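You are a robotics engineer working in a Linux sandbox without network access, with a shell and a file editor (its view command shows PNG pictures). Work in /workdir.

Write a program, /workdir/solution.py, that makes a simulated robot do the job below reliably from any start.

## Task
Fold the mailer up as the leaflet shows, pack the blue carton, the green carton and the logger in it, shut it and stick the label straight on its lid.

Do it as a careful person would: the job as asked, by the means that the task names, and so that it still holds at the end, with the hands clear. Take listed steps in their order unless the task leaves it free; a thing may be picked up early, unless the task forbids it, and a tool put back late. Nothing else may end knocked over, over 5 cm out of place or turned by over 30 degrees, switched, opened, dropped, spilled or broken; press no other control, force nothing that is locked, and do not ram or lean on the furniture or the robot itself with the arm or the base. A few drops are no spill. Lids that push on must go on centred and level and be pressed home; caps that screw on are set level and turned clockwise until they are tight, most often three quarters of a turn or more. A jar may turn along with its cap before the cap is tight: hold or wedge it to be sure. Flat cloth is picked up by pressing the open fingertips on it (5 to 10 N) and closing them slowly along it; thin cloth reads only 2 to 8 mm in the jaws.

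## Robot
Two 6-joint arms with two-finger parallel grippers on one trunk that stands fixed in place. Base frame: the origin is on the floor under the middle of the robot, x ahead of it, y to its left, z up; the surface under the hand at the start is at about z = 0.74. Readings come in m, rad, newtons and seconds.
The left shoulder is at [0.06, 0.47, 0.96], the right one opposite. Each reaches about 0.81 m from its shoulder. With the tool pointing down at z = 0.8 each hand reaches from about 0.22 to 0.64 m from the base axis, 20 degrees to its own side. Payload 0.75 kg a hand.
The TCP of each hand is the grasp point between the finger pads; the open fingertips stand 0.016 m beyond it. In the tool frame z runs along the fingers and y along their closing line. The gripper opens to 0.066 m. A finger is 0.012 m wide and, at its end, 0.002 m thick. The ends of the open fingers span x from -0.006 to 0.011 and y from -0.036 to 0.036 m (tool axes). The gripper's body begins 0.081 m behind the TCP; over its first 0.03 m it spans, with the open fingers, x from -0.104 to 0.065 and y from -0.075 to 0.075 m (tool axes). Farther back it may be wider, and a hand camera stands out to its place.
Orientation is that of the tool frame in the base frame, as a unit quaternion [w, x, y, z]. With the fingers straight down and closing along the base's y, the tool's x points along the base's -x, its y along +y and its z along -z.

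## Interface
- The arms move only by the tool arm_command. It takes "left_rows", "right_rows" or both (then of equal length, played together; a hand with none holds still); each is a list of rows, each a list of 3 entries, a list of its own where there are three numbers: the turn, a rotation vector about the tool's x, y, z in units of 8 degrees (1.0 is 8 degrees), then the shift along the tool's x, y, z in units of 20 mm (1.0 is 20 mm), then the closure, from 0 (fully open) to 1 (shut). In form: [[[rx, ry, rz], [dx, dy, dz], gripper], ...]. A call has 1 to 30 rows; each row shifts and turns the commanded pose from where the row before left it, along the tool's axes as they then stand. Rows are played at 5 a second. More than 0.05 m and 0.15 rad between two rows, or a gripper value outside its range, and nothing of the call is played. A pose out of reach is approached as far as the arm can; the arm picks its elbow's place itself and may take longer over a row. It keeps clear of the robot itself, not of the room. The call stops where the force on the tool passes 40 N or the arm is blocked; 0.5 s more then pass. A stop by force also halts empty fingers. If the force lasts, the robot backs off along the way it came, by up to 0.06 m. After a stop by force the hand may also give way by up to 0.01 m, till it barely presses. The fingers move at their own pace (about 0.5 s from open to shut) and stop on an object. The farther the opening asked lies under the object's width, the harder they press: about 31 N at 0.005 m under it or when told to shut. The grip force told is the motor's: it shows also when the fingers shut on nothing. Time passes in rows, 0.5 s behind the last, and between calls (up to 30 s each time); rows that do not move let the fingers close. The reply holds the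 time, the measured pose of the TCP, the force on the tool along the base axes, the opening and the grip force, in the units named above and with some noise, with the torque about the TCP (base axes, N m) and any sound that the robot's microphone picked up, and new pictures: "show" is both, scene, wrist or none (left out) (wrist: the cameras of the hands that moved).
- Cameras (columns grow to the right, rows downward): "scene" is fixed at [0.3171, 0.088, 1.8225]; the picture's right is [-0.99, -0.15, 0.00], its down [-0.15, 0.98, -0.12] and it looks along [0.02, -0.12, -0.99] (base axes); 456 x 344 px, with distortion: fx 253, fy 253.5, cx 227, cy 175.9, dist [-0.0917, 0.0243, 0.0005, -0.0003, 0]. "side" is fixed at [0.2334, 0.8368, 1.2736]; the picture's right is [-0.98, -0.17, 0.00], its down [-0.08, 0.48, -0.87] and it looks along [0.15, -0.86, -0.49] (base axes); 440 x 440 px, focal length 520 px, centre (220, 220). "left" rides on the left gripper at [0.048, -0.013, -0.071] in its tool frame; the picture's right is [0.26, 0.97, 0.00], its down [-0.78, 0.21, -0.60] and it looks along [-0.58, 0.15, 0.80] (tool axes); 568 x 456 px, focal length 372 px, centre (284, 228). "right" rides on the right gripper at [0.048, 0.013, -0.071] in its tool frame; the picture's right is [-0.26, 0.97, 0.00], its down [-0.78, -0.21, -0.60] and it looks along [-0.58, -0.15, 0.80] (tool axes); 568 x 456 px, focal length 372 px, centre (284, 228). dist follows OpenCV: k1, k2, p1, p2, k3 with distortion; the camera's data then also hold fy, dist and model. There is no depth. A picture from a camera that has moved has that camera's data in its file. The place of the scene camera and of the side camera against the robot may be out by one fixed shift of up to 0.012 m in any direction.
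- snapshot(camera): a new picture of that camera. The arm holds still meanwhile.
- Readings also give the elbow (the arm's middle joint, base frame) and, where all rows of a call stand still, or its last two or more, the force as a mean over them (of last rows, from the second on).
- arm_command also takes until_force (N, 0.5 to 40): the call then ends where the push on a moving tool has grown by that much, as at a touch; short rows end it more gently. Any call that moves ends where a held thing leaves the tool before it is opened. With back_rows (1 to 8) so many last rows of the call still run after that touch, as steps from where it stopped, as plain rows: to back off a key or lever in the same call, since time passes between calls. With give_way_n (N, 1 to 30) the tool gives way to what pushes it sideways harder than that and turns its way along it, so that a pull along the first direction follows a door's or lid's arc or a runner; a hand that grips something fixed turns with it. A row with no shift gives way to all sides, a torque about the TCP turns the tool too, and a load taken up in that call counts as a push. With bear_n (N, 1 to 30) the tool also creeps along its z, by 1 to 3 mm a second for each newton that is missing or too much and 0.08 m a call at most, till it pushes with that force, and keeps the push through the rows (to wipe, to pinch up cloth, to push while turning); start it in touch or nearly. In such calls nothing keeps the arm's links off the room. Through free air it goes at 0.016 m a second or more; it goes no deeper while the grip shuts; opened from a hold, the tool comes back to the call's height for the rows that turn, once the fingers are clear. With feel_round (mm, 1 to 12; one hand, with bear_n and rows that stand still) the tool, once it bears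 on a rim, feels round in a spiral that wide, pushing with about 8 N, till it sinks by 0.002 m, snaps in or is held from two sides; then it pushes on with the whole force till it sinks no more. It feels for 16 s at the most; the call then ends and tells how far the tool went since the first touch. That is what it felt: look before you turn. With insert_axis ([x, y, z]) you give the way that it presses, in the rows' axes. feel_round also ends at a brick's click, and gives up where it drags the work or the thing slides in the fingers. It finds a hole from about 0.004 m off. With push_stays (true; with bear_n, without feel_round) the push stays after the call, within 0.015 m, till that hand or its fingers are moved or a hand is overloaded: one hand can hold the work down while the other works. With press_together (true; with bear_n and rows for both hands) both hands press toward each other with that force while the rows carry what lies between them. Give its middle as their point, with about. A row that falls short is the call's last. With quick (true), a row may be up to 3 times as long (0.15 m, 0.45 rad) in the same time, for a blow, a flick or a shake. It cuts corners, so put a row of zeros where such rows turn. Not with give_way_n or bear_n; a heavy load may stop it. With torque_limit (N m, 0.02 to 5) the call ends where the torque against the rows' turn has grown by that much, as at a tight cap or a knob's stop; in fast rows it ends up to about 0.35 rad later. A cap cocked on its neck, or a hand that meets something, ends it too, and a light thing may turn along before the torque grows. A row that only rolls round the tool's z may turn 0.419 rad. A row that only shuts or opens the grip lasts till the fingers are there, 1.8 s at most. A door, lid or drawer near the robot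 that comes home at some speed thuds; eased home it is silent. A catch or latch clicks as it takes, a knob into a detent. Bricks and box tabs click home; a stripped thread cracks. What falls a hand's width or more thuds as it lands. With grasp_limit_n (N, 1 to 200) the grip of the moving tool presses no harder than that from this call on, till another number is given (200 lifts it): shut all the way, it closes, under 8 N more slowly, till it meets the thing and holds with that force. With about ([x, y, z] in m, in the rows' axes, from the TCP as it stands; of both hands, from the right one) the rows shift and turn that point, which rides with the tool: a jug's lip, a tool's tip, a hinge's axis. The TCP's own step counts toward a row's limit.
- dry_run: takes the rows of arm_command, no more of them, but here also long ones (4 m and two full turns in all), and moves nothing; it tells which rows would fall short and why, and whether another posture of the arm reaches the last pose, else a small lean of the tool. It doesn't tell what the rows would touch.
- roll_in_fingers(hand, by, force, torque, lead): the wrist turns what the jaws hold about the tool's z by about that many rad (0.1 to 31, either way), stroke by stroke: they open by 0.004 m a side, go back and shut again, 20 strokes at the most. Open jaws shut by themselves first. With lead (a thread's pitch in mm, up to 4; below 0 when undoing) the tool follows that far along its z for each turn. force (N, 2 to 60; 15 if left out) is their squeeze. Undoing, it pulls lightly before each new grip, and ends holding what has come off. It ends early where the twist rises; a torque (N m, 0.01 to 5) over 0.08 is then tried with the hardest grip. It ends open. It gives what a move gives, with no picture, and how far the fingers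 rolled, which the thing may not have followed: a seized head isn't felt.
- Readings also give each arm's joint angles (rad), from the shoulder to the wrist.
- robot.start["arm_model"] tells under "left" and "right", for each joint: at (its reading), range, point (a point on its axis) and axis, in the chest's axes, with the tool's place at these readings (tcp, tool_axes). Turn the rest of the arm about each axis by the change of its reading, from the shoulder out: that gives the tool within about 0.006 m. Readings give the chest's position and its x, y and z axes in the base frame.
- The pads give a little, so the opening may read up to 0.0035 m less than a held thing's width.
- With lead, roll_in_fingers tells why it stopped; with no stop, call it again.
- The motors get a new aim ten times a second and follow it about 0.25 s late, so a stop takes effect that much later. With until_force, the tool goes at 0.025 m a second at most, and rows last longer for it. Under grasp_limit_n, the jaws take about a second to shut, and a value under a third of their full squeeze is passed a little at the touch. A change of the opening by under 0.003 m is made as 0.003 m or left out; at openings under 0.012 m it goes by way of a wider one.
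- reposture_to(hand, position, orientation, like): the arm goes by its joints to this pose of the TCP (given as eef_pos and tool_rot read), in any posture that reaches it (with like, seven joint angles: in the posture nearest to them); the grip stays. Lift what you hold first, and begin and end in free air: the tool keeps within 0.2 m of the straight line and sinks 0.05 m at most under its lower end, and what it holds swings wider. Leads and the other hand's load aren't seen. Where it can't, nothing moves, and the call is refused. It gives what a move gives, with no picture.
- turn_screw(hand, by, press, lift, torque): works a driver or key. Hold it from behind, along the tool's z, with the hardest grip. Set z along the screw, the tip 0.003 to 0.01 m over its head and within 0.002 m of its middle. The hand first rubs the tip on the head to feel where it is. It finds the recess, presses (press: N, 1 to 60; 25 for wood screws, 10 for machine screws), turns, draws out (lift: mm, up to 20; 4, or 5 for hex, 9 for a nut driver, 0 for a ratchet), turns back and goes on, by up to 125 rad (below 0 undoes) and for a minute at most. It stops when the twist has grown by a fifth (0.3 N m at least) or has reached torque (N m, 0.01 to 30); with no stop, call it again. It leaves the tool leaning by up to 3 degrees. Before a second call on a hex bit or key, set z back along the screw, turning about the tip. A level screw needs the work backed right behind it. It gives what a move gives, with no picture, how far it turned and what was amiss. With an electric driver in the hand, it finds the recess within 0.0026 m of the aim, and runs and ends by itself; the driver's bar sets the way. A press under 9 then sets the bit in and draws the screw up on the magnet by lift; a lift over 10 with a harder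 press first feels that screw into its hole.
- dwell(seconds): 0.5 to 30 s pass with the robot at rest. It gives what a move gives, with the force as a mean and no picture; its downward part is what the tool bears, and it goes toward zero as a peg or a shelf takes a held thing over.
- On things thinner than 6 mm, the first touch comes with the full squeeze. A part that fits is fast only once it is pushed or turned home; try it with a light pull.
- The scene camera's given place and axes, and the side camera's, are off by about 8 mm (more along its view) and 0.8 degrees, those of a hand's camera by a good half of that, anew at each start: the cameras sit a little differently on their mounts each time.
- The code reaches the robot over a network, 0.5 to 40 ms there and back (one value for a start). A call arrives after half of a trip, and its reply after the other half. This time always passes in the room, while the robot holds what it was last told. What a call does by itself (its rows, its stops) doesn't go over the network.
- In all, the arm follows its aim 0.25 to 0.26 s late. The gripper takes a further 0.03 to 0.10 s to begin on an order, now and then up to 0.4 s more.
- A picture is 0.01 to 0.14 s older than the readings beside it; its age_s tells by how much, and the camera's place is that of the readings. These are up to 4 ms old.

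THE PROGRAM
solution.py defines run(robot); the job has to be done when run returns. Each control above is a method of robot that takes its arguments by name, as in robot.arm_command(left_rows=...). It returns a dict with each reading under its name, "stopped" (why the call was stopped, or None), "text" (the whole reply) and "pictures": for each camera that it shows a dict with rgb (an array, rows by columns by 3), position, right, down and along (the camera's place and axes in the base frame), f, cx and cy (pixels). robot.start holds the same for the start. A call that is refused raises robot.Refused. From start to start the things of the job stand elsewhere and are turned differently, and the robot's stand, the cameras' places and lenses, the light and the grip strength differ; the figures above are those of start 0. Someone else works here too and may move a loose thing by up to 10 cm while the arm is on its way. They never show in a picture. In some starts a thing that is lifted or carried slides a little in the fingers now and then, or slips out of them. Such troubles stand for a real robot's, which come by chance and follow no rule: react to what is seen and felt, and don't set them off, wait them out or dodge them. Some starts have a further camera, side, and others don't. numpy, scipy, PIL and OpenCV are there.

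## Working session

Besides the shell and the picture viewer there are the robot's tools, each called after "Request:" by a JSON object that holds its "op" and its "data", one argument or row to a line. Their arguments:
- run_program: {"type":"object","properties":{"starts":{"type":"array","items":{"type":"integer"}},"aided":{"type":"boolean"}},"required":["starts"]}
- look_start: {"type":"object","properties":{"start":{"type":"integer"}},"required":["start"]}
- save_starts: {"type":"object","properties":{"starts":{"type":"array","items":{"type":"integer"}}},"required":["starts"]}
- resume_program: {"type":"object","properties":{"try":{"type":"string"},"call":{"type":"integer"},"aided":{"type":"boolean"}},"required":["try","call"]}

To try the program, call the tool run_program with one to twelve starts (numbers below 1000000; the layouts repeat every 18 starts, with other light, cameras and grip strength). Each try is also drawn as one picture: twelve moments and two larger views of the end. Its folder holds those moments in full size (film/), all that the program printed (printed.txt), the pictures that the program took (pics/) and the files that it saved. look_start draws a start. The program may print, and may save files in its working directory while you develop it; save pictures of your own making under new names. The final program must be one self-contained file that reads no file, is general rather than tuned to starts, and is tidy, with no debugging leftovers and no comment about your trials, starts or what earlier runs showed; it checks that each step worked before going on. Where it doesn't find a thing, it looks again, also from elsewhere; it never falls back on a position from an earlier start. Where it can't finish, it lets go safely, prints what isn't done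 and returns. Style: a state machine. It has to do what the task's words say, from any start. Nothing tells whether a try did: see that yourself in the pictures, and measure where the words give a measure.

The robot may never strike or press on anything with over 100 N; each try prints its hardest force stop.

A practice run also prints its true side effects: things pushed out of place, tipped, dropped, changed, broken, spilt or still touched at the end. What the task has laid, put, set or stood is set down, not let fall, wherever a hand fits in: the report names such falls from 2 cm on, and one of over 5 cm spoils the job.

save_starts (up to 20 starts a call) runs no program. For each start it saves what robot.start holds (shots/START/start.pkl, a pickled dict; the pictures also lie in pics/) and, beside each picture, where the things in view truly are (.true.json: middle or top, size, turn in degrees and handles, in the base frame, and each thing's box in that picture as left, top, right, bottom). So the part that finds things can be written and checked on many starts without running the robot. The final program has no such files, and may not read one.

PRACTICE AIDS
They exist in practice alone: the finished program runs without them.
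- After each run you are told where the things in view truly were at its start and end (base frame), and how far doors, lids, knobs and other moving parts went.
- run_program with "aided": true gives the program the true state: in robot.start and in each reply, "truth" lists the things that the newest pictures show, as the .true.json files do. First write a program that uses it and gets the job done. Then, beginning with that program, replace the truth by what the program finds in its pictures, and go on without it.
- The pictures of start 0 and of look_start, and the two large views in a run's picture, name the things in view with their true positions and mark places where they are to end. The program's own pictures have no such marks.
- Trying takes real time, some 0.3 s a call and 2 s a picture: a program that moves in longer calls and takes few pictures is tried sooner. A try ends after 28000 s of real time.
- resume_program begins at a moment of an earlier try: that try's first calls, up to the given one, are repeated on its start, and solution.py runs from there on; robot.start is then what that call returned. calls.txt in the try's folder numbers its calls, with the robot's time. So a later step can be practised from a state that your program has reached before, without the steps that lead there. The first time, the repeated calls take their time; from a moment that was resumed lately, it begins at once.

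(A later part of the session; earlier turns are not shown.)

Request:
{"op": "resume_program", "data": {
  "try": "runs/014_start17",
  "call": 25,
  "aided": true
}}

```text
start 17: the program ran to its end; ended at 71 s after 39 calls; force stops 1, the hardest at 40 N; side effects: none; picture: runs/018_start17/film.png
truly, at the start (base frame, m): mailer middle [0.34, 0.048, 0.741], turned -90.0 degrees; blue carton middle [0.439, 0.474, 0.763], turned -26.0 degrees; mailer inside top [0.344, 0.048, 0.743], turned -90.0 degrees; green carton middle [0.406, 0.407, 0.758], turned -26.0 degrees; logger middle [0.374, 0.342, 0.757], turned -26.0 degrees; label middle [0.359, -0.316, 0.815], turned -83.0 degrees; mailer front wall middle [0.258, 0.048, 0.741], turned to -0.0 degrees (shut 90.0, open 0.0); mailer right front ear middle [0.26, -0.068, 0.741], turned to -0.0 degrees (shut 90.0, open 0.0); mailer right outer wall middle [0.34, -0.075, 0.741], turned to -0.0 degrees (shut 90.0, open 0.0); mailer right wall top middle [0.34, -0.106, 0.741], turned to 0.0 degrees (shut 90.0, open 0.0); mailer back wall middle [0.421, 0.049, 0.741], turned to -0.0 degrees (shut 90.0, open 0.0); mailer right inner wall middle [0.34, -0.136, 0.741], turned to 0.0 degrees (shut 90.0, open 0.0); mailer right back ear middle [0.42, -0.067, 0.741], turned to 0.0 degrees (shut 90.0, open 0.0); mailer left front ear middle [0.259, 0.164, 0.741], turned to -0.0 degrees (shut 90.0, open 0.0); mailer left outer wall middle [0.339, 0.172, 0.741], turned to -0.0 degrees (shut 90.0, open 0.0); mailer left wall top middle [0.339, 0.203, 0.741], turned to 0.0 degrees (shut 90.0, open 0.0)
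truly, at the end (base frame, m): mailer middle [0.386, 0.028, 0.742], turned -85.0 degrees; blue carton middle [0.439, 0.474, 0.763], turned -26.0 degrees; mailer inside top [0.39, 0.028, 0.743], turned -85.0 degrees; green carton middle [0.406, 0.407, 0.758], turned -26.0 degrees; logger middle [0.374, 0.342, 0.757], turned -26.0 degrees; label middle [0.359, -0.316, 0.815], turned -83.0 degrees; mailer front wall middle [0.305, 0.021, 0.742], turned to 0.1 degrees (shut 90.0, open 0.0); mailer right front ear middle [0.316, -0.094, 0.742], turned to 0.2 degrees (shut 90.0, open 0.0); mailer back wall middle [0.468, 0.034, 0.742], turned to 0.1 degrees (shut 90.0, open 0.0); mailer left outer wall middle [0.376, 0.151, 0.742], turned to 0.4 degrees (shut 90.0, open 0.0); mailer left back ear middle [0.457, 0.15, 0.742], turned to 0.1 degrees (shut 90.0, open 0.0); mailer left wall top middle [0.374, 0.181, 0.742], turned to 0.0 degrees (shut 90.0, open 0.0); mailer left front ear middle [0.297, 0.137, 0.742], turned to 0.7 degrees (shut 90.0, open 0.0); mailer right outer wall middle [0.396, -0.095, 0.742], turned to 0.1 degrees (shut 90.0, open 0.0); mailer left inner wall middle [0.371, 0.212, 0.742], turned to 0.0 degrees (shut 90.0, open 0.0); mailer right wall top middle [0.399, -0.126, 0.742], turned to -0.1 degrees (shut 90.0, open 0.0)
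truly, parts that move: mailer front wall turns from 90 (shut) to 0 (open) degrees: -0 at the start, -0 to 0.6 on the way, 0.1 at the end; mailer right front ear turns from 90 (shut) to 0 (open) degrees: -0 at the start, -0 to 0.2 on the way, 0.2 at the end; mailer right outer wall turns from 90 (shut) to 0 (open) degrees: -0 at the start, -0 to 0.5 on the way, 0.1 at the end; mailer right wall top turns from 90 (shut) to 0 (open) degrees: 0 at the start, -0.1 to 0 on the way, -0.1 at the end; mailer back wall turns from 90 (shut) to 0 (open) degrees: -0 at the start, -0 to 0.1 on the way, 0.1 at the end; mailer right inner wall turns from 90 (shut) to 0 (open) degrees: 0 at the start, -0.1 to 0 on the way, -0.1 at the end; mailer right back ear turns from 90 (shut) to 0 (open) degrees: 0 at the start, 0 to 0 on the way, 0 at the end; mailer left front ear turns from 90 (shut) to 0 (open) degrees: -0 at the start, -0 to 0.7 on the way, 0.7 at the end
[(array([50.5, 82.1,  1.7]), array([-7.5,  7.7, 13.8])), (array([44.9, 77.9,  2.7]), array([2.2, 4.3, 0.9]))]
[30]   | [0.369, 0.025, 0.742] -1.0 tilt 0
CK 30 slid
   32 l [ 20.  35.   1.   0.   0. -20.] -> [21.4 35.2  0.5] F [ 4.3 -4.1 23.9] 0.0
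[33]   | [0.369, 0.025, 0.741] -1.0 tilt 0
   34 r [-115.   45.   10.] -> [-114.    44.6   10. ] F [-0.2  2.5  3.8] 0.066
   35 r [-114.   45.   -2.    0.    0.   -4.] -> [-112.9   43.6    1.2] F [ 1.   2.4 16.5] 0.066
   > 36 stopped in row 6 (left hand): the force on the tool passed its limit at 40 N (the readings are from after the stop); the commanded pose is now the measured one
   36 r [-109.    45.     1.2   12.     0.    -3. ] -> [-107.2   45.3    2.4] F [0.2 0.3 0.7] 0.066
[37]  front=1 Lfear=1 Louter=1 | [0.374, 0.028, 0.742] 2.0 tilt 0
   38 r [-108.8   45.     6.    12.     0.    -1. ] -> [-74.1  56.    6.8] F [ 0.2  0.5 -4.7] 0.066
[40]  Lfear=1 | [0.386, 0.028, 0.742] 5.0 tilt 0
   41 r [-108.2   45.    10.8   11.8    0.    -2.1] -> [-73.2  55.3  11. ] F [ 1.   2.6 -5.9] 0.066
[43]  Lfear=1 | [0.386, 0.028, 0.742] 5.0 tilt 0
   44 r [-107.1   45.    15.5   11.6    0.    -3.1] -> [-74.4  57.9  12.4] F [-0.1 -0.6 -5.6] 0.066
[46]  Lfear=1 | [0.386, 0.028, 0.742] 5.0 tilt 0
   47 r [-105.7   45.    20.1   11.3    0.    -4.1] -> [-73.8  57.   16. ] F [ 0.7  2.6 -4.8] 0.066
[49]  Lfear=1 | [0.386, 0.028, 0.742] 5.0 tilt 0
   50 r [-103.8   45.    24.5   10.9    0.    -5.1] -> [-75.6  58.2  19.4] F [-0.5 -0.9 -5.7] 0.066
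[52]  Lfear=1 | [0.386, 0.028, 0.742] 5.0 tilt 0
   53 r [-101.6   45.    28.7   10.4    0.    -6. ] -> [-75.4  59.   21.2] F [-0.2 -0.8 -5. ] 0.066
[55]  Lfear=1 | [0.386, 0.028, 0.742] 5.0 tilt 0
   56 r [-96.1  45.   36.6   9.2   0.   -7.7] -> [-74.6  59.9  25.2] F [-1.   0.2 -7. ] 0.066
[58]  Lfear=1 | [0.386, 0.028, 0.742] 5.0 tilt 0
   59 r [-89.4  45.   43.4   7.7   0.   -9.2] -> [-73.2  60.6  29.9] F [-1.3  0.2 -5.3] 0.066
[61]  Lfear=1 | [0.386, 0.028, 0.742] 5.0 tilt 0
   62 r [-115.   45.   15.] -> [-118.    46.2   12.5] F [ 5.3 10.5 -5.4] 0.066
[64]  Lfear=1 | [0.386, 0.028, 0.742] 5.0 tilt 0
CK 64
```

```bash
cd /workdir; ls; ls dev runs; cat mkx.sh ck.sh; wc -l dev/*.py
```

```text
ck.sh
dev
mk.sh
mkx.sh
pics
runs
shots
solution.py
start0
v
dev:
base.py
cal.py
cam.py
chk.py
devjob.py
e1.py
e10.py
e11.py
e2.py
e3.py
e4.py
e5.py
e6.py
e7.py
e8.py
e9.py
exp0.py
exp1.py
fit.py
model.py
mont.py
mot.py
p1_base.py
p2_arm.py
p3_see.py
t1.py
t10.py
t11.py
t12.py
t13.py
t14.py
t15.py
t16.py
t17.py
t2.py
t3.py
t4.py
t5.py
t6.py
t7.py
t8.py
t9.py
util.py

runs:
002_start0
003_start5
004_start0
005_start17
006_start17
006_start5
006_start7
007_start17
008_start17
009_start17
010_start17
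010_start4
011_start17
012_start17
013_start17
014_start17
015_start17
016_start17
017_start17
018_start17
#!/bin/sh
cd /workdir/dev; cat p1_base.py p2_arm.py p3_see.py devjob.py exp0.py exp1.py "$@" > ../solution.py
#!/bin/sh
# ck.sh runs/xxx N : embed checkpoint in solution.py
python3 -c "
import base64,zlib,sys
open('/workdir/solution.py','a').write('\nCKPT=%r\n'%base64.b64encode(zlib.compress(open('/workdir/$1/ck_$2.pkl','rb').read())).decode())"
   36 dev/base.py
   25 dev/cal.py
   13 dev/cam.py
   53 dev/chk.py
   31 dev/devjob.py
   18 dev/e1.py
   11 dev/e10.py
   13 dev/e11.py
   17 dev/e2.py
   20 dev/e3.py
   19 dev/e4.py
   34 dev/e5.py
   13 dev/e6.py
   15 dev/e7.py
   26 dev/e8.py
   19 dev/e9.py
   47 dev/exp0.py
   32 dev/exp1.py
   73 dev/fit.py
   38 dev/model.py
   15 dev/mont.py
   51 dev/mot.py
  122 dev/p1_base.py
  176 dev/p2_arm.py
  256 dev/p3_see.py
   16 dev/t1.py
   23 dev/t10.py
    6 dev/t11.py
   28 dev/t12.py
    4 dev/t13.py
   19 dev/t14.py
   15 dev/t15.py
    9 dev/t16.py
    8 dev/t17.py
   13 dev/t2.py
   11 dev/t3.py
   20 dev/t4.py
   19 dev/t5.py
   29 dev/t6.py
   16 dev/t7.py
   41 dev/t8.py
   26 dev/t9.py
   12 dev/util.py
 1488 total
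```

```bash
cd /workdir; cat dev/p1_base.py dev/p2_arm.py
```

```text
import cv2
import numpy as np
from scipy.optimize import least_squares
from scipy.spatial.transform import Rotation

HANDS = ('left', 'right')
SIDE = {'left': 1, 'right': -1}
OTHER = {'left': 'right', 'right': 'left'}
X, Y, Z = np.eye(3)
DOWN = np.diag([-1.0, 1.0, -1.0])
TABLE = 0.74
CARD = 0.0028
OPEN = 0.066
TIP = 0.016


class Trouble(Exception):
    """A step did not work and cannot be mended."""


# ---------------------------------------------------------------- geometry

def unit(v):
    v = np.asarray(v, float)
    return v / np.linalg.norm(v)


def from_rotvec(v):
    return cv2.Rodrigues(np.asarray(v, float))[0]


def to_rotvec(R):
    return Rotation.from_matrix(R).as_rotvec()


def from_quat(q):
    return Rotation.from_quat([q[1], q[2], q[3], q[0]]).as_matrix()


def rot(axis, degrees):
    return from_rotvec(unit(axis) * np.radians(degrees))


def frame(z, y):
    """Tool orientation with the fingers along z and the closing line as near to y as it can be."""
    z = unit(z)
    y = unit(np.asarray(y, float) - z * np.dot(y, z))
    return np.column_stack([np.cross(y, z), y, z])


def wrap(degrees, period=360.0):
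    return (degrees + period / 2) % period - period / 2


def mm(*values):
    return np.array(values, float) / 1000


# ---------------------------------------------------------------- the blank

def make_blank():
    """Each panel's parent, a point and the axis of its crease, and its outline on the flat blank.

    The mailer's frame has u toward the lid, v to the left and its origin under the middle of the floor.
    """
    def mirrored(half):
        return half + [(u, -v) for u, v in reversed(half)]

    panels = {
        'floor': (None, (0, 0), (0, 1), mirrored([(-54, 95.8), (54, 95.8)])),
        'front': ('floor', (-54, 0), (0, 1),
                  mirrored([(-54, 92.4), (-108.8, 92.4), (-108.8, 12), (-101, 8.5), (-98, 3)])),
        'back': ('floor', (54, 0), (0, -1), mirrored([(54, 92.4), (108.9, 92.4)])),
        'lid': ('back', (108.9, 0), (0, -1), mirrored([(108.9, 84.4), (214.3, 84.4)])),
        'tuck': ('lid', (214.3, 0), (0, -1),
                 mirrored([(214.3, 80), (240, 80), (249, 78), (256, 73), (261, 66), (263, 58)]))}
    ear = [(56.8, 92.4), (56.8, 138), (61, 142), (91, 142), (105.3, 118), (107, 92.4)]
    wing = [(112, 84.4), (114, 93), (121, 104), (137, 119), (156.5, 130), (191, 130), (207, 84.4)]
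    inner = [(51, 157.4), (48.5, 210.6), (38, 210.6), (36.5, 213.4), (20, 213.4), (18.5, 210.6)]
    for side, s in SIDE.items():
        for name, parent, v, outline in (
                ('back ear', 'back', 92.4, ear),
                ('front ear', 'front', 92.4, [(-u, v) for u, v in ear]),
                ('wing', 'lid', 84.4, wing),
                ('outer', 'floor', 95.8, [(-55, 95.8), (55, 95.8), (55, 150.8), (-55, 150.8)]),
                ('top', side + ' outer', 150.8, [(-51, 150.8), (51, 150.8), (51, 157.4), (-51, 157.4)]),
                ('inner', side + ' top', 157.4, inner + [(-u, v) for u, v in reversed(inner)])):
            panels[side + ' ' + name] = (parent, (0, s * v), (s, 0), [(u, s * v) for u, v in outline])
    half = CARD * 500
    return {name: (parent, mm(*point, half), np.array([*axis, 0.0]), np.array([mm(u, v, half) for u, v in outline]))
            for name, (parent, point, axis, outline) in panels.items()}


BLANK = make_blank()


def panel_poses(angles):
    """Turn and shift that take each panel from the flat blank to its place, for crease angles in degrees."""
    poses = {'floor': (np.eye(3), np.zeros(3))}
    for name, (parent, point, axis, _) in BLANK.items():
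        if parent:
            R, t = poses[parent]
            fold = from_rotvec(axis * np.radians(angles.get(name, 0.0)))
            poses[name] = (R @ fold, t + R @ (point - fold @ point))
    return poses


def outline_samples(outline, step=0.005):
    """Points along an outline, and its counter-clockwise direction at each."""
    ahead = np.roll(outline, -1, 0)
    sense = np.sign(np.cross(outline, ahead)[:, 2].sum())
    points, directions = [], []
    for a, b in zip(outline, ahead):
        count = max(1, round(np.linalg.norm(b - a) / step))
        points += [a + (b - a) * (i + 0.5) / count for i in range(count)]
        directions += [unit(b - a) * sense] * count
    return np.array(points), np.array(directions)


SAMPLES = {name: outline_samples(panel[3]) for name, panel in BLANK.items()}


# ---------------------------------------------------------------- the arms

JOINTS = [0, 1, 3, 4, 5, 6]
FRICTION = mm(2.2, 1.5, 7.2, 1.8, 2.8, 1.8)     # rad by which a joint trails its command
LOADED = mm(0.0, 1.65, 0.0, 0.0, 0.0, 0.0)      # more of that for each N m of the arm's weight
SAG = mm(0.0, 2.2, 2.0, 4.0, 2.5, 1.0)          # rad by which a joint yields to each N m of that weight
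STIFFNESS = np.array([80.0, 250, 200, 70, 60, 12])     # N m for each rad
NO_PUSH = np.zeros(3)


class Arm:
    """Kinematics of one arm, its calibration, and an estimate of the command that it holds."""

    def __init__(self, start, hand):
        model, chest = start['arm_model'][hand], np.array(start['chest position'])
        self.hand = hand
        self.at = np.array(model['at'])[JOINTS]
        self.range = np.array(model['range'])[JOINTS]
        self.points = np.array(model['point'])[JOINTS] + chest
        self.axes = np.array([unit(model['axis'][i]) for i in JOINTS])
        self.tcp = np.array(model['tcp']) + chest
        self.tool = Rotation.from_matrix(np.array(model['tool_axes']).T).as_matrix()
        self.offset = np.zeros(6)
        along = unit([-0.578, SIDE[hand] * 0.153, 0.8016])
        right = unit(np.cross(along, Z))
        self.mount = (np.column_stack([right, np.cross(along, right), along]), mm(48, -SIDE[hand] * 12.7, -72))
        self.read(start)
        self.restart()
        self.opening = self.width

    def chain(self, q):
        R, t, points, axes = np.eye(3), np.zeros(3), [], []
        for point, axis, angle in zip(self.points, self.axes, q - self.at):
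            points.append(R @ point + t)
            axes.append(R @ axis)
            turn = from_rotvec(axis * angle)
            t = t + R @ (point - turn @ point)
            R = R @ turn
        return R @ self.tcp + t, R @ self.tool, np.array(points), np.array(axes)

    def solve(self, p, R, q):
        """Joint angles near q that give the pose, and by how much they miss it."""
        for _ in range(60):
            p0, R0, points, axes = self.chain(q)
            error = np.r_[p - p0, 0.2 * to_rotvec(R @ R0.T)]
            if np.linalg.norm(error) < 2e-5:
                break
            J = np.vstack([np.cross(axes, p0 - points).T, 0.2 * axes.T])
            step = J.T @ np.linalg.solve(J @ J.T + 1e-5 * np.eye(6), error)
            q = np.clip(q + step * min(1.0, 0.3 / np.abs(step).max()), self.range[:, 0], self.range[:, 1])
        return q, np.linalg.norm(error)

    def softness(self, q):
        """How far each joint sags, and how far it trails."""
        p, R, points, axes = self.chain(q)
        weights = ((1, 7.8, (points[1] + 2 * points[2]) / 3), (2, 7.4, (points[2] + points[4]) / 2),
                   (5, 8.8, 0.6 * points[4] + 0.4 * p - 0.01 * R[:, 0]))
        load = sum(w * np.cross(axes, c - points)[:, 2] * (np.arange(6) <= last) for last, w, c in weights)
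        return SAG * load, FRICTION + LOADED * np.abs(load)

    def restart(self):
        """After a stop, the command lies where the arm is."""
        self.aim, self.wound, self.command = self.q, self.q, self.q + self.softness(self.q)[0]
        self.lean, self.push, self.trust = np.zeros(6), NO_PUSH, 0

    def read(self, reply):
        hand = self.hand
        self.q = self.solve(np.array(reply[hand + '_eef_pos']), from_quat(reply[hand + '_tool_rot']),
                            np.array(reply[hand + '_joint angles'])[JOINTS])[0]
        self.width = reply[hand + '_gripper_width']
        self.force = np.array(reply[hand + '_wrist_force'])

    def pose(self):
        """Where the tool truly is."""
        return self.chain(self.q + self.offset)[:2]

    def aimed(self):
        """Where the tool was last sent."""
        return self.chain(self.aim + self.offset)[:2]

    def camera(self):
        p, R = self.pose()
        return R @ self.mount[0], p + R @ self.mount[1]

    def settle(self, before):
        """After a move through free air, the joints' friction tells where the command must lie."""
        sag, friction = self.softness(self.q)
        self.trust += 1
        lag = self.command - sag - self.q
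        sliding = (np.abs(self.q - before) > 0.002) & (np.abs(self.lean) > 0.9)
        lag += max(0.3, 1 / self.trust) * (np.where(sliding, self.lean * friction, np.clip(lag, -friction, friction)) - lag)
        self.command = self.q + sag + lag

    def rows(self, poses):
        """Rows that take the true tool through the poses, led ahead by the joints' friction, sag and push."""
        q, wound, lean, rows, plan = self.aim, self.wound, self.lean, [], []
        p0, R0 = self.chain(self.command)[:2]
        for p, R, opening, push in poses:
            q, miss = self.solve(p, R, q + self.offset)
            if miss > 0.002:
                raise Trouble(f'the {self.hand} hand cannot reach {np.round(p, 3)}')
            points, axes = self.chain(q)[2:]
            q = q - self.offset
            goal = q + np.cross(axes, p + TIP * R[:, 2] - points) @ push / STIFFNESS
            wound, lean = goal, np.clip(lean + (goal - wound) / 0.0008, -1, 1)
            sag, friction = self.softness(q)
            command = wound + lean * friction + sag
            p1, R1 = self.chain(command)[:2]
            rows.append([(to_rotvec(R0.T @ R1) / np.radians(8)).tolist(), (R0.T @ (p1 - p0) / 0.02).tolist(),
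                         float(np.clip(1 - opening / OPEN, 0, 1))])
            plan.append((q, wound, command, lean, push))
            p0, R0 = p1, R1
        return rows, plan


class Body:
    """Both arms and the cameras."""

    def __init__(self, robot):
        self.robot = robot
        self.arms = {hand: Arm(robot.start, hand) for hand in HANDS}
        self.fixed = {name: camera_pose(picture) for name, picture in robot.start['pictures'].items()
                      if name not in HANDS}
        self.reply = robot.start

    def take(self, reply):
        self.reply = reply
        for arm in self.arms.values():
            arm.read(reply)

    def move(self, ways, step=0.025, turn=0.11, touching=False, rest=0, **options):
        """Take the hands, in step, through their waypoints: position, orientation, opening and, if any, push."""
        poses = {hand: [] for hand in ways}
        now = {hand: (*self.arms[hand].aimed(), self.arms[hand].opening, self.arms[hand].push) for hand in ways}
        for k in range(max(len(way) for way in ways.values())):
            goal = {hand: [a if b is None else b for a, b in zip(now[hand], (*way[min(k, len(way) - 1)], NO_PUSH))]
                    for hand, way in ways.items()}
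            turns = {hand: to_rotvec(goal[hand][1] @ now[hand][1].T) for hand in ways}
            count = max(1, *(int(np.ceil(max(np.linalg.norm(goal[hand][0] - now[hand][0]) / step,
                                             np.linalg.norm(goal[hand][3] - now[hand][3]) / 4,
                                             np.linalg.norm(turns[hand]) / turn) - 0.1)) for hand in ways))
            for hand in ways:
                (p0, R0, w0, f0), (p1, _, w1, f1) = now[hand], goal[hand]
                poses[hand] += [(p0 + (p1 - p0) * t, from_rotvec(turns[hand] * t) @ R0, w0 + (w1 - w0) * t, f0 + (f1 - f0) * t)
                                for t in np.arange(1, count + 1) / count]
            now = goal
        plans = {hand: self.arms[hand].rows(poses[hand] + poses[hand][-1:] * rest) for hand in ways}
        total = len(next(iter(plans.values()))[0])
        for first in range(0, total, 30):
            last = min(first + 30, total)
            before = {hand: self.arms[hand].q for hand in ways}
            self.take(self.robot.arm_command(**{hand + '_rows': plans[hand][0][first:last] for hand in ways},
                                             show='none', **options))
            cut = self.reply['stopped'] or 'out of reach' in self.reply['text']
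            for hand in ways:
                arm = self.arms[hand]
                arm.aim, arm.wound, arm.command, arm.lean, arm.push = plans[hand][1][last - 1]
                arm.opening = now[hand][2]
                if cut:
                    arm.restart()
                elif not touching and not arm.push.any() and last == total:
                    arm.settle(before[hand])
            if cut:
                return False
        return True

    def look(self, name):
        """A new picture, with the camera's calibrated pose."""
        picture = prepare(self.robot.snapshot(camera=name)['pictures'][name])
        picture['name'] = name
        if name in HANDS:
            picture['q'] = self.arms[name].q
        picture['pose'] = self.arms[name].camera() if name in HANDS else self.fixed[name]
        return picture
```

```bash
cd /workdir; cat dev/p3_see.py dev/devjob.py dev/exp0.py dev/exp1.py
```

```text
# ---------------------------------------------------------------- seeing

def camera_pose(picture):
    return np.column_stack([picture['right'], picture['down'], picture['along']]), np.array(picture['position'], float)


def project(picture, pose, points):
    """Pixels of points, for a camera whose axes and place are given in the points' frame."""
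    local = (points - pose[1]) @ pose[0]
    depth = np.maximum(local[..., 2], 0.01)
    x, y = local[..., 0] / depth, local[..., 1] / depth
    if 'dist' in picture:
        k1, k2, p1, p2, k3 = picture['dist']
        r = np.minimum(x * x + y * y, 2.0)
        x, y = x * k + 2 * p1 * x * y + p2 * (r + 2 * x * x), y * k + p1 * (r + 2 * y * y) + 2 * p2 * x * y
    return np.stack([picture['f'] * x + picture['cx'], picture.get('fy', picture['f']) * y + picture['cy']], -1) - 0.5


def sample(image, pixels, outside=None):
    shape = pixels.shape[:-1]
    grid = pixels.reshape(-1, shape[-1], 2).astype(np.float32)
    border = dict(borderMode=cv2.BORDER_REPLICATE) if outside is None else dict(borderValue=outside)
    return cv2.remap(image, grid[..., 0], grid[..., 1], cv2.INTER_LINEAR, **border).reshape(*shape, *image.shape[2:])


def prepare(picture):
    """Add the smoothed colours and the masks of the card and of the table top."""
    smooth = cv2.GaussianBlur(picture['rgb'].astype(np.float32), (0, 0), 0.8)
    r, g, b = cv2.split(smooth)
    greenish = (g - r) / (g + r + 8)
    card = (greenish > 0.14) & (b > 0.5 * g) & (b < 1.15 * g)
    table = (g > 70) & (g > 0.93 * r) & (greenish < 0.14) & (b < 0.85 * g)
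    return dict(picture, smooth=smooth, red=r, card=card.astype(np.float32), table=table.astype(np.float32))


def seen_from(place, pose):
    """A camera's pose in the frame of a thing that lies on the table at place = (x, y, yaw)."""
    R = rot(Z, place[2])
    return R.T @ pose[0], R.T @ (pose[1] - [place[0], place[1], TABLE])


def nudged(pose, shift, degrees):
    return from_rotvec(np.radians(degrees)) @ pose[0], pose[1] + shift


def silhouette(picture, pose, angles, names):
    """Outline points of the named panels that should show against the background, with pixels and normals."""
    poses = panel_poses(angles)
    height, width = picture['red'].shape
    mask = np.zeros((height, width), np.uint8)
    for name, (R, t) in poses.items():
        outline = BLANK[name][3] @ R.T + t
        if ((outline - pose[1]) @ pose[0][:, 2]).min() > 0.012:
            cv2.fillPoly(mask, [np.round(project(picture, pose, outline) * 8).astype(np.int32)], 1, shift=3)
    found, pixels, normals = [], [], []
    for name in names:
        R, t = poses[name]
        flat, direction = SAMPLES[name]
        points = flat @ R.T + t
        pixel = project(picture, pose, points)
        along, outward, upward = (project(picture, pose, points + 1e-4 * d @ R.T) - pixel
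                                  for d in (direction, np.cross(direction, Z), Z))
        normal = along[:, ::-1] * [-1, 1] / (np.linalg.norm(along, axis=1, keepdims=True) + 1e-12)
        normal *= np.sign((normal * outward).sum(1, keepdims=True))
        flat = flat + Z * CARD / 2 * np.sign((normal * upward).sum(1, keepdims=True))
        pixel = project(picture, pose, flat @ R.T + t)
        keep = (pixel > 3).all(1) & (pixel < [width - 4, height - 4]).all(1)
        keep &= (points - pose[1]) @ pose[0][:, 2] > 0.03
        keep &= sample(mask, pixel[:, None] + normal[:, None] * np.array([[2.5], [5], [9]])).max(1) == 0
        found.append((name, flat[keep]))
        pixels.append(pixel[keep])
        normals.append(normal[keep])
    return found, np.vstack(pixels), np.vstack(normals)


def find_edges(picture, pixels, normals, reach):
    """Distance along each normal to the step from card to table, and whether there is one."""
    offsets = np.arange(-reach - 8, reach + 8.1, 0.5)
    lines = pixels[:, None] + normals[:, None] * offsets[:, None]
    red, card, table = (sample(picture[key], lines) for key in ('red', 'card', 'table'))
    k = np.arange(16, len(offsets) - 16)
    rise = (red[:, k + 2] - red[:, k - 2]) / (red[:, k + 2] + red[:, k - 2] + 200)
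    inside = np.maximum.reduce([card[:, k - 6], card[:, k - 11], card[:, k - 16]]) > 0.5
    score = rise * (inside & (table[:, k + 6] > 0.5) & (rise > 0.03)) * (1 - 0.5 * (offsets[k] / (reach + 1)) ** 2)
    i, j = np.arange(len(pixels)), np.clip(score.argmax(1), 1, len(k) - 2)
    a, b, c = rise[i, j - 1], rise[i, j], rise[i, j + 1]
    return offsets[k][j] + 0.5 * np.clip(0.5 * (a - c) / np.minimum(a - 2 * b + c, -1e-6), -1, 1), score[i, j] > 0


def fit_outline(pictures, model, size, reaches, names=tuple(BLANK), extra=None, x=None):
    """Fit the mailer's outline to the pictures.

    model(x) gives the cameras' poses in the mailer's frame and the crease angles; x is in units of its
    own expected spread. Returns x, its covariance and the number of matching edge points in each picture.
    """
    x = np.zeros(size) if x is None else x
    for reach in reaches:
        poses, angles = model(x)
        matches = []
        for picture, pose in zip(pictures, poses):
            found, pixels, normals = silhouette(picture, pose, angles, names)
            shift, good = find_edges(picture, pixels, normals, reach) if len(pixels) else (np.zeros(0), np.zeros(0, bool))
            matches.append((found, (pixels + normals * shift[:, None])[good], normals[good], good))

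        def misfit(x):
            poses, angles = model(x)
            panels = panel_poses(angles)
            out = []
            for picture, pose, (found, targets, normals, good) in zip(pictures, poses, matches):
                points = np.vstack([flat @ panels[name][0].T + panels[name][1] for name, flat in found])[good]
                out.append(((project(picture, pose, points) - targets) * normals).sum(1))
            return np.concatenate(out + ([extra(x)] if extra else []))

        r = misfit(x)
        J = np.stack([(misfit(x + 1e-3 * e) - r) / 1e-3 for e in np.eye(size)], 1)
        step = np.zeros(size)
        for scale in (reach, reach / 2, reach / 3, reach / 4):
            weight = 1 / (1 + ((r + J @ step) / scale) ** 2) ** 2 / max(2.0, reach / 2) ** 2
            H = J.T @ (J * weight[:, None]) + np.eye(size)
            step = -np.linalg.solve(H, J.T @ (weight * r) + x)
        x = x + step
    parts = np.split(np.abs(r + J @ step) < 1.5, np.cumsum([len(match[1]) for match in matches]))
    return x, np.linalg.inv(H), [int(part.sum()) for part in parts[:len(pictures)]]


def find_flat_blank(picture):
    """Place of the flat blank in a picture from above, and the share of it that shows."""
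    step = 0.004
    xs, ys = np.arange(-0.1, 0.8, step), np.arange(-0.55, 0.55, step)
    pixels = project(picture, picture['pose'], np.stack(np.meshgrid(xs, ys, [TABLE + CARD], indexing='ij'), -1)[:, :, 0])
    evidence = sample(picture['card'] - picture['table'], pixels, 0)
    best = (-np.inf, None, 0)
    for yaw in range(-60, 61, 3):
        shape = np.zeros((141, 141), np.uint8)
        for panel in BLANK.values():
            cv2.fillPoly(shape, [np.round(((panel[3] @ rot(Z, yaw).T)[:, 1::-1] / step + 70) * 8).astype(np.int32)], 1, shift=3)
        score = cv2.matchTemplate(evidence, (2.0 * shape - cv2.dilate(shape, np.ones((11, 11)))).astype(np.float32), cv2.TM_CCORR)
        i, j = np.unravel_index(score.argmax(), score.shape)
        if score[i, j] > best[0]:
            best = (score[i, j], np.array([xs[i + 70], ys[j + 70], yaw]), (evidence[i:i + 141, j:j + 141][shape > 0] > 0).mean())
    return best[1], best[2]


def align_camera(picture, place):
    """Pose of an uncalibrated camera in the frame of the flat blank, and the number of edge points that match."""
    pose = seen_from(place, picture['pose'])
    found, _, normals = silhouette(picture, pose, {}, tuple(BLANK))
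    if len(normals) < 20:
        return pose, 0
    points = np.vstack([flat for _, flat in found])
    turns = np.stack(np.meshgrid(*[np.arange(-6, 6.1, 1.0)] * 2, np.arange(-6, 6.1, 2.0)), -1).reshape(-1, 3) @ pose[0].T
    pixels = np.array([project(picture, nudged(pose, 0, turn), points) for turn in turns])
    evidence = picture['card'] - picture['table']
    score = sum(sample(evidence, pixels - d * normals, 0) - sample(evidence, pixels + d * normals, 0) for d in (4, 9))
    pose = nudged(pose, 0, turns[score.sum(1).argmax()])
    x, _, counts = fit_outline([picture], lambda x: ([nudged(pose, x[:3] * 0.015, x[3:] * 3)], {}), 6, (20, 14, 9, 5, 3))
    return nudged(pose, x[:3] * 0.015, x[3:] * 3), counts[0]


def fingertip_outline():
    points, directions = [], []
    for s in (-1, 1):
        a, b, c, d = np.array([mm(7.5, 34, 16), mm(-2.9, 34, 16), mm(-13.5, 36.9, -14), mm(13.2, 49.6, -14)]) * [1, s, 1]
        for start, end, count in ((d, a + mm(0, s * 1.2, 0), 14), (a, b, 8), (b, c, 14)):
            points.append(start + (end - start) * np.linspace(0.12, 0.88, count)[:, None])
            directions.append(np.tile((end - start) * s, (count, 1)))
    return np.vstack(points), np.vstack(directions)


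def find_fingertips(arm, pictures):
    """The open fingers stay dark in all pictures: their outline tells how the camera sits on the hand."""
    picture = pictures[0]
    bright = np.max([p['smooth'][..., 1] for p in pictures], 0)
    R, p = arm.mount
    points, directions = fingertip_outline()

    def outline(shift):
        pixels = project(picture, (R, p + shift), points)
        along = project(picture, (R, p + shift), points + 1e-3 * directions) - pixels
        return pixels, along[:, ::-1] * [-1, 1] / np.linalg.norm(along, axis=1, keepdims=True)

    shifts = np.stack(np.meshgrid(*[np.arange(-0.0165, 0.017, 0.0015)] * 3), -1).reshape(-1, 3)
    pixels, normals = project(picture, (R, p), points - shifts[:, None]), outline(0)[1]
    level = np.log(bright + 30)
    shift = shifts[np.clip(sample(level, pixels + 4 * normals) - sample(level, pixels - 4 * normals), -0.4, 0.4).mean(1).argmax()]
    for reach in (10, 6, 3):
        pixels, normals = outline(shift)
        offsets = np.arange(-reach, reach + 0.1, 0.25)
        lines = pixels[:, None] + normals[:, None] * offsets[:, None]
        rise = sample(bright, lines + normals[:, None]) - sample(bright, lines - normals[:, None])
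        targets, normals = pixels + normals * offsets[rise.argmax(1)][:, None], normals * (rise.max(1, keepdims=True) > 10)
        shift = least_squares(lambda s: ((outline(s)[0] - targets) * normals).sum(1), shift, loss='soft_l1', x_scale=0.001).x
    return shift, lambda mount: ((project(picture, mount, points) - targets) * normals).sum(1)


def calibrate(body, pictures, place):
    """Joint offsets, camera mounts and the blank's place, from pictures of the flat blank."""
    aligned = [(picture, *align_camera(picture, place)) for picture in pictures]
    aligned = [(picture, pose) for picture, pose, count in aligned if count > 60]
    if any(sum(picture['name'] == hand for picture, _ in aligned) < 3 for hand in HANDS):
        return None
    tips = {hand: find_fingertips(body.arms[hand], [p for p in pictures if p['name'] == hand]) for hand in HANDS}
    joint_spread = np.radians([1.2, 0.6, 0.6, 2.5, 1.5, 2.0])

    def unpack(x):
        arms = {}
        for hand, part in zip(HANDS, (x[3:15], x[15:27])):
            arms[hand] = (part[:6] * joint_spread, nudged(body.arms[hand].mount, part[6:9] * 0.006, part[9:] * 0.4))
        return place + x[:3] * [0.02, 0.02, 3], arms

    def misfit(x):
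        where, arms = unpack(x)
        out = [x] + [tips[hand][1](arms[hand][1]) / 2 for hand in HANDS]
        for picture, seen in aligned:
            if picture['name'] in HANDS:
                offset, mount = arms[picture['name']]
                p, R = body.arms[picture['name']].chain(picture['q'] + offset)[:2]
                pose, spread = seen_from(where, (R @ mount[0], p + R @ mount[1])), (0.001, 0.001, 0.004)
            else:
                pose, spread = seen_from(where, picture['pose']), (0.01, 0.01, 0.02)
            turn = seen[0] @ pose[0].T
            out += [(pose[1] - turn.T @ seen[1]) / spread[0] / 1.5, (pose[1] - seen[1]) / spread[1] / 1.5, to_rotvec(turn) / spread[2]]
        return np.concatenate(out)

    x = np.zeros(27)
    x[9:12], x[21:24] = (tips[hand][0] / 0.006 for hand in HANDS)
    x = least_squares(misfit, x, max_nfev=10).x
    where, arms = unpack(least_squares(misfit, x, loss='soft_l1', max_nfev=20).x)
    for hand in HANDS:
        body.arms[hand].offset, body.arms[hand].mount = arms[hand]
    for picture, _ in aligned:
        if picture['name'] not in HANDS:
            def model(x):
                return [seen_from(where, nudged(picture['pose'], x[:3] * 0.008, x[3:] * 0.8))], {}
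            x = fit_outline([picture], model, 6, (10, 6, 4, 3, 3))[0]
            body.fixed[picture['name']] = nudged(picture['pose'], x[:3] * 0.008, x[3:] * 0.8)
    return where


def fit_mailer(pictures, place, angles, free=(), reaches=(14, 9, 5, 3, 3), names=tuple(BLANK), spread=(0.008, 0.008, 3), slack=10.0):
    """Refine the mailer's place and the free crease angles; also their spreads and the matching edge points."""
    count = len(free)

    def unpack(x):
        return place + x[:3] * spread, {**angles, **{name: angles.get(name, 0.0) + slack * d for name, d in zip(free, x[3:])}}

    def model(x):
        where, folded = unpack(x)
        return [seen_from(where, nudged(picture['pose'], part[:3] * 0.001, part[3:] * (0.25 if picture['name'] in HANDS else 0.03)))
                for picture, part in zip(pictures, x[3 + count:].reshape(-1, 6))], folded

    x, covariance, counts = fit_outline(pictures, model, 3 + count + 6 * len(pictures), reaches, names)
    return (*unpack(x), dict(zip(free, slack * np.sqrt(np.diag(covariance)[3:]))), counts)


import pickle, time
np.set_printoptions(linewidth=200,suppress=True,precision=1)
class Spy:
    """dev: records truth and pictures"""
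    def __init__(s,robot): s.rb=robot; s.start=robot.start; s.Refused=robot.Refused; s.n=0; s.truth={}; s.fresh=set(); s.note(robot.start)
    def note(s,r):
        for t in r.get('truth') or []: s.truth[t['name']]=t; s.fresh.add(t['name'])
        if 'text' in r:
            for l in r['text'].split('\n'):
                if ': [' not in l and not l.startswith(('time_s','left_gr','right_gr','left_hand','taken')) and l.strip() and 'picture' not in l and 'stops so far' not in l: print('   >',s.n,l[:200])
        return r
    def __getattr__(s,k):
        f=getattr(s.rb,k)
        def g(**kw):
            s.n+=1; return s.note(f(**kw))
        return g
def short(n): return n.replace('mailer ','').replace('right ','R').replace('left ','L').replace(' wall','').replace('wall ','').replace('lid wing','wing').replace('front ear','fear').replace('back ear','bear').replace(' flap','')
def report(spy,tag=''):
    m=spy.truth.get('mailer')
    if m: print(f'[{spy.n}]',tag,' '.join(f"{short(k)}={v['now']:.0f}" for k,v in sorted(spy.truth.items()) if 'now' in v and k in spy.fresh and abs(v['now'])>0.5),'|',m['centre'],m['yaw']+90,'tilt',m['tilt'])
    spy.fresh=set()
BASE_CALL=0; CKPT=None
def save_ck(b,state,tag=''):
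    n=b.robot.n
    pickle.dump(dict(n=n,arms={h:a.__dict__ for h,a in b.arms.items()},fixed=b.fixed,state=state,truth=b.robot.truth),open(f'ck_{n}.pkl','wb')); print('CK',n,tag)
def load_ck(robot):
    import base64,zlib
    d=pickle.loads(zlib.decompress(base64.b64decode(CKPT))); spy=Spy(robot); spy.n=d['n']; spy.truth=d['truth']
    b=Body.__new__(Body); b.robot=spy; b.fixed=d['fixed']; b.reply=robot.start; b.arms={}
    for h,v in d['arms'].items(): a=Arm.__new__(Arm); a.__dict__.update(v); b.arms[h]=a
    return b,d['state']
def PARK(h): return (np.array([0.27,SIDE[h]*0.36,1.02]),DOWN,OPEN)
def view_pose(arm,target,dist,lean,pitch,roll):
    s=SIDE[arm.hand]; R=rot(X,-s*lean)@rot(Y,pitch)@DOWN@rot(Z,-s*roll)
    look=R@arm.mount[0]@unit([0,-0.2,1])
    return target-look*dist-R@arm.mount[1],R,OPEN
def survey(b):
    b.move({h:[(b.arms[h].pose()[0]*[1,1,0]+[0,0,1.02],None,None),PARK(h)] for h in HANDS})
    pics=[b.look(n) for n in b.fixed]
    place,share=find_flat_blank(pics[0]); print('coarse',place*[1000,1000,1],share)
    for h in HANDS:
        s=SIDE[h]; M=rot(Z,place[2]); c=np.array([*place[:2],TABLE])
        for u,v,dist,lean,pitch,roll in ((60,90,0.30,0,0,0),(30,110,0.24,10,20,35),(70,60,0.27,35,-10,-30),(40,60,0.25,45,25,0),(20,100,0.22,20,10,-60)):
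            t=c+M@mm(u,s*v,0)
            for k in range(10):
                W=view_pose(b.arms[h],t+[0,s*0.02*k,0],dist,lean,pitch,roll); q,miss=b.arms[h].solve(W[0],W[1],b.arms[h].q)
                if miss<1e-3 and q[2]>0.7: break
            b.move({h:[W]}); pics.append(b.look(h))
        b.move({h:[PARK(h)]})
    t=time.time(); place=calibrate(b,pics,place); print('place',place*[1000,1000,1],time.time()-t)
    for h in HANDS: print(h,np.degrees(b.arms[h].offset),b.arms[h].mount[1]*1000)
    return place,pics

class Ex:
    def __init__(s,b,place): s.b=b; s.place=np.array(place)
    @property
    def M(s): return rot(Z,s.place[2])
    def P(s,u,v,z): return np.array([*s.place[:2],TABLE])+s.M@mm(u,v,z)
    def W(s,pt,R,finger=0,w=0.):
        R=s.M@R; return s.P(*pt[:3])-R@[0.0023,finger*(w/2+0.001),0.016],R,w,(s.M@np.array(pt[3:],float) if len(pt)>3 else NO_PUSH)
    def tip(s,h,finger=0):
        a=s.b.arms[h]; p,R=a.pose(); return 1000*s.M.T@(p+R@[0.0023,finger*(a.width/2+0.001),0.016]-s.P(0,0,0))
    def go(s,h,pts,R,finger=0,w=0.,say=False,**kw):
        ok=s.b.move({h:[s.W(p,R,finger,w) for p in pts]},**kw)
        if say: print('  ',s.b.robot.n,h[0],np.array(pts[-1],float),'->',s.tip(h,finger),'F',s.b.arms[h].force,s.b.arms[h].width,s.b.reply[h+'_gripper_force'])
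        return ok
    def tcp(s,h):
        return 1000*s.M.T@(s.b.arms[h].pose()[0]-s.P(0,0,0))
    def shift(s,h,d,w=None,R=None,say=True,**kw):
        a=s.b.arms[h]; ok=s.b.move({h:[(a.aimed()[0]+s.M@mm(*d),None if R is None else s.M@R,w)]},**kw)
        if say: print('  ',s.b.robot.n,h[0],'by',d,'tips',s.tip(h,-1),s.tip(h,1),'F',a.force,a.width,s.b.reply[h+'_gripper_force'])
        return ok
    def see(s,*cams,tag=''):
        pics=[s.b.look(c) for c in cams]; report(s.b.robot,tag); return pics
    def sync(s):
        m=s.b.robot.truth['mailer']; s.place=np.array([*m['centre'][:2],m['yaw']+90.])
def dr(a): return np.cos(np.radians(a)),np.sin(np.radians(a))
def now(b,n): return b.robot.truth['mailer '+n]['now']
def dr(a): return np.cos(np.radians(a)),np.sin(np.radians(a))
def now(b,n): return b.robot.truth['mailer '+n]['now']
class E2:
    def __init__(s,b,place): s.b=b; s.place=np.array(place,float)
    def W(s,hand,tip,tilt,opening=0.0,finger=0,place=None):
        place=s.place if place is None else place
        S=np.diag([1.0,SIDE[hand],1.0]); M=rot(Z,place[2])
        R=M@S@rot(X,-tilt[0])@rot(Y,-tilt[1])@DOWN@rot(Z,tilt[2])@S
        return np.array([*place[:2],TABLE])+M@S@mm(*tip[:3])-R@[0.0023,SIDE[hand]*finger*(opening/2+0.001),TIP],R,opening,(M@S@np.array(tip[3:],float) if len(tip)>3 else NO_PUSH)
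    def tip(s,h,finger=0):
        a=s.b.arms[h]; p,R=a.pose(); return 1000*(rot(Z,s.place[2]).T@(p+R@[0.0023,SIDE[h]*finger*(a.width/2+0.001),TIP]-[*s.place[:2],TABLE]))*[1,SIDE[h],1]
    def go(s,h,pts,tilt,w=0.,finger=0,say=True,**kw):
        if not isinstance(tilt,list): tilt=[tilt]*len(pts)
        ok=s.b.move({h:[s.W(h,p,t,w,finger) for p,t in zip(pts,tilt)]},**kw)
        if say: print('  ',s.b.robot.n,h[0],np.array(pts[-1],float),'->',s.tip(h,finger),'F',s.b.arms[h].force,s.b.arms[h].width)
        return ok
    def see(s,*cams,tag=''):
        pics=[s.b.look(c) for c in cams]; report(s.b.robot,tag); return pics
    def sync(s):
        s.see('scene'); m=s.b.robot.truth['mailer']; s.place=np.array([*m['centre'][:2],m['yaw']+90.])
    def hold(s,h,u,v,tilt,f=15,w=0.,z=100):
        s.go(h,[(u,v,z),(u,v,12)],tilt,w,say=False); s.go(h,[(u,v,1),(u,v,1,0,0,-f)],tilt,w,step=0.004,touching=True)
    def up(s,*hands,z=0.1):
        s.b.move({h:[(s.b.arms[h].aimed()[0],None,None),(s.b.arms[h].aimed()[0]+[0,0,z],None,None)] for h in hands},touching=True)
    def slide(s,goal,f=6):
        def W(h,z,f,t):
            pl=s.place+(goal-s.place)*t; p,_,w,F=s.W(h,(50,80,z,0,0,-f),(0,0,0),place=pl); R=s.W(h,(0,0,0),(20,10,0),place=goal)[1]
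            return p+[0,0,-TIP]-R[:,2]*TIP,R,w,F
        s.b.move({h:[W(h,100,0,0),W(h,12,0,0)] for h in HANDS})
        s.b.move({h:[W(h,1,0,0),W(h,1,f,0)] for h in HANDS},step=0.004,touching=True)
        s.b.move({h:[W(h,1,f,t) for t in np.linspace(0.1,1,10)] for h in HANDS},step=0.006,touching=True,rest=2)
        s.place=goal; print([ (s.tip(h),s.b.arms[h].force) for h in HANDS]); s.up(*HANDS,z=0.08); s.sync()
```

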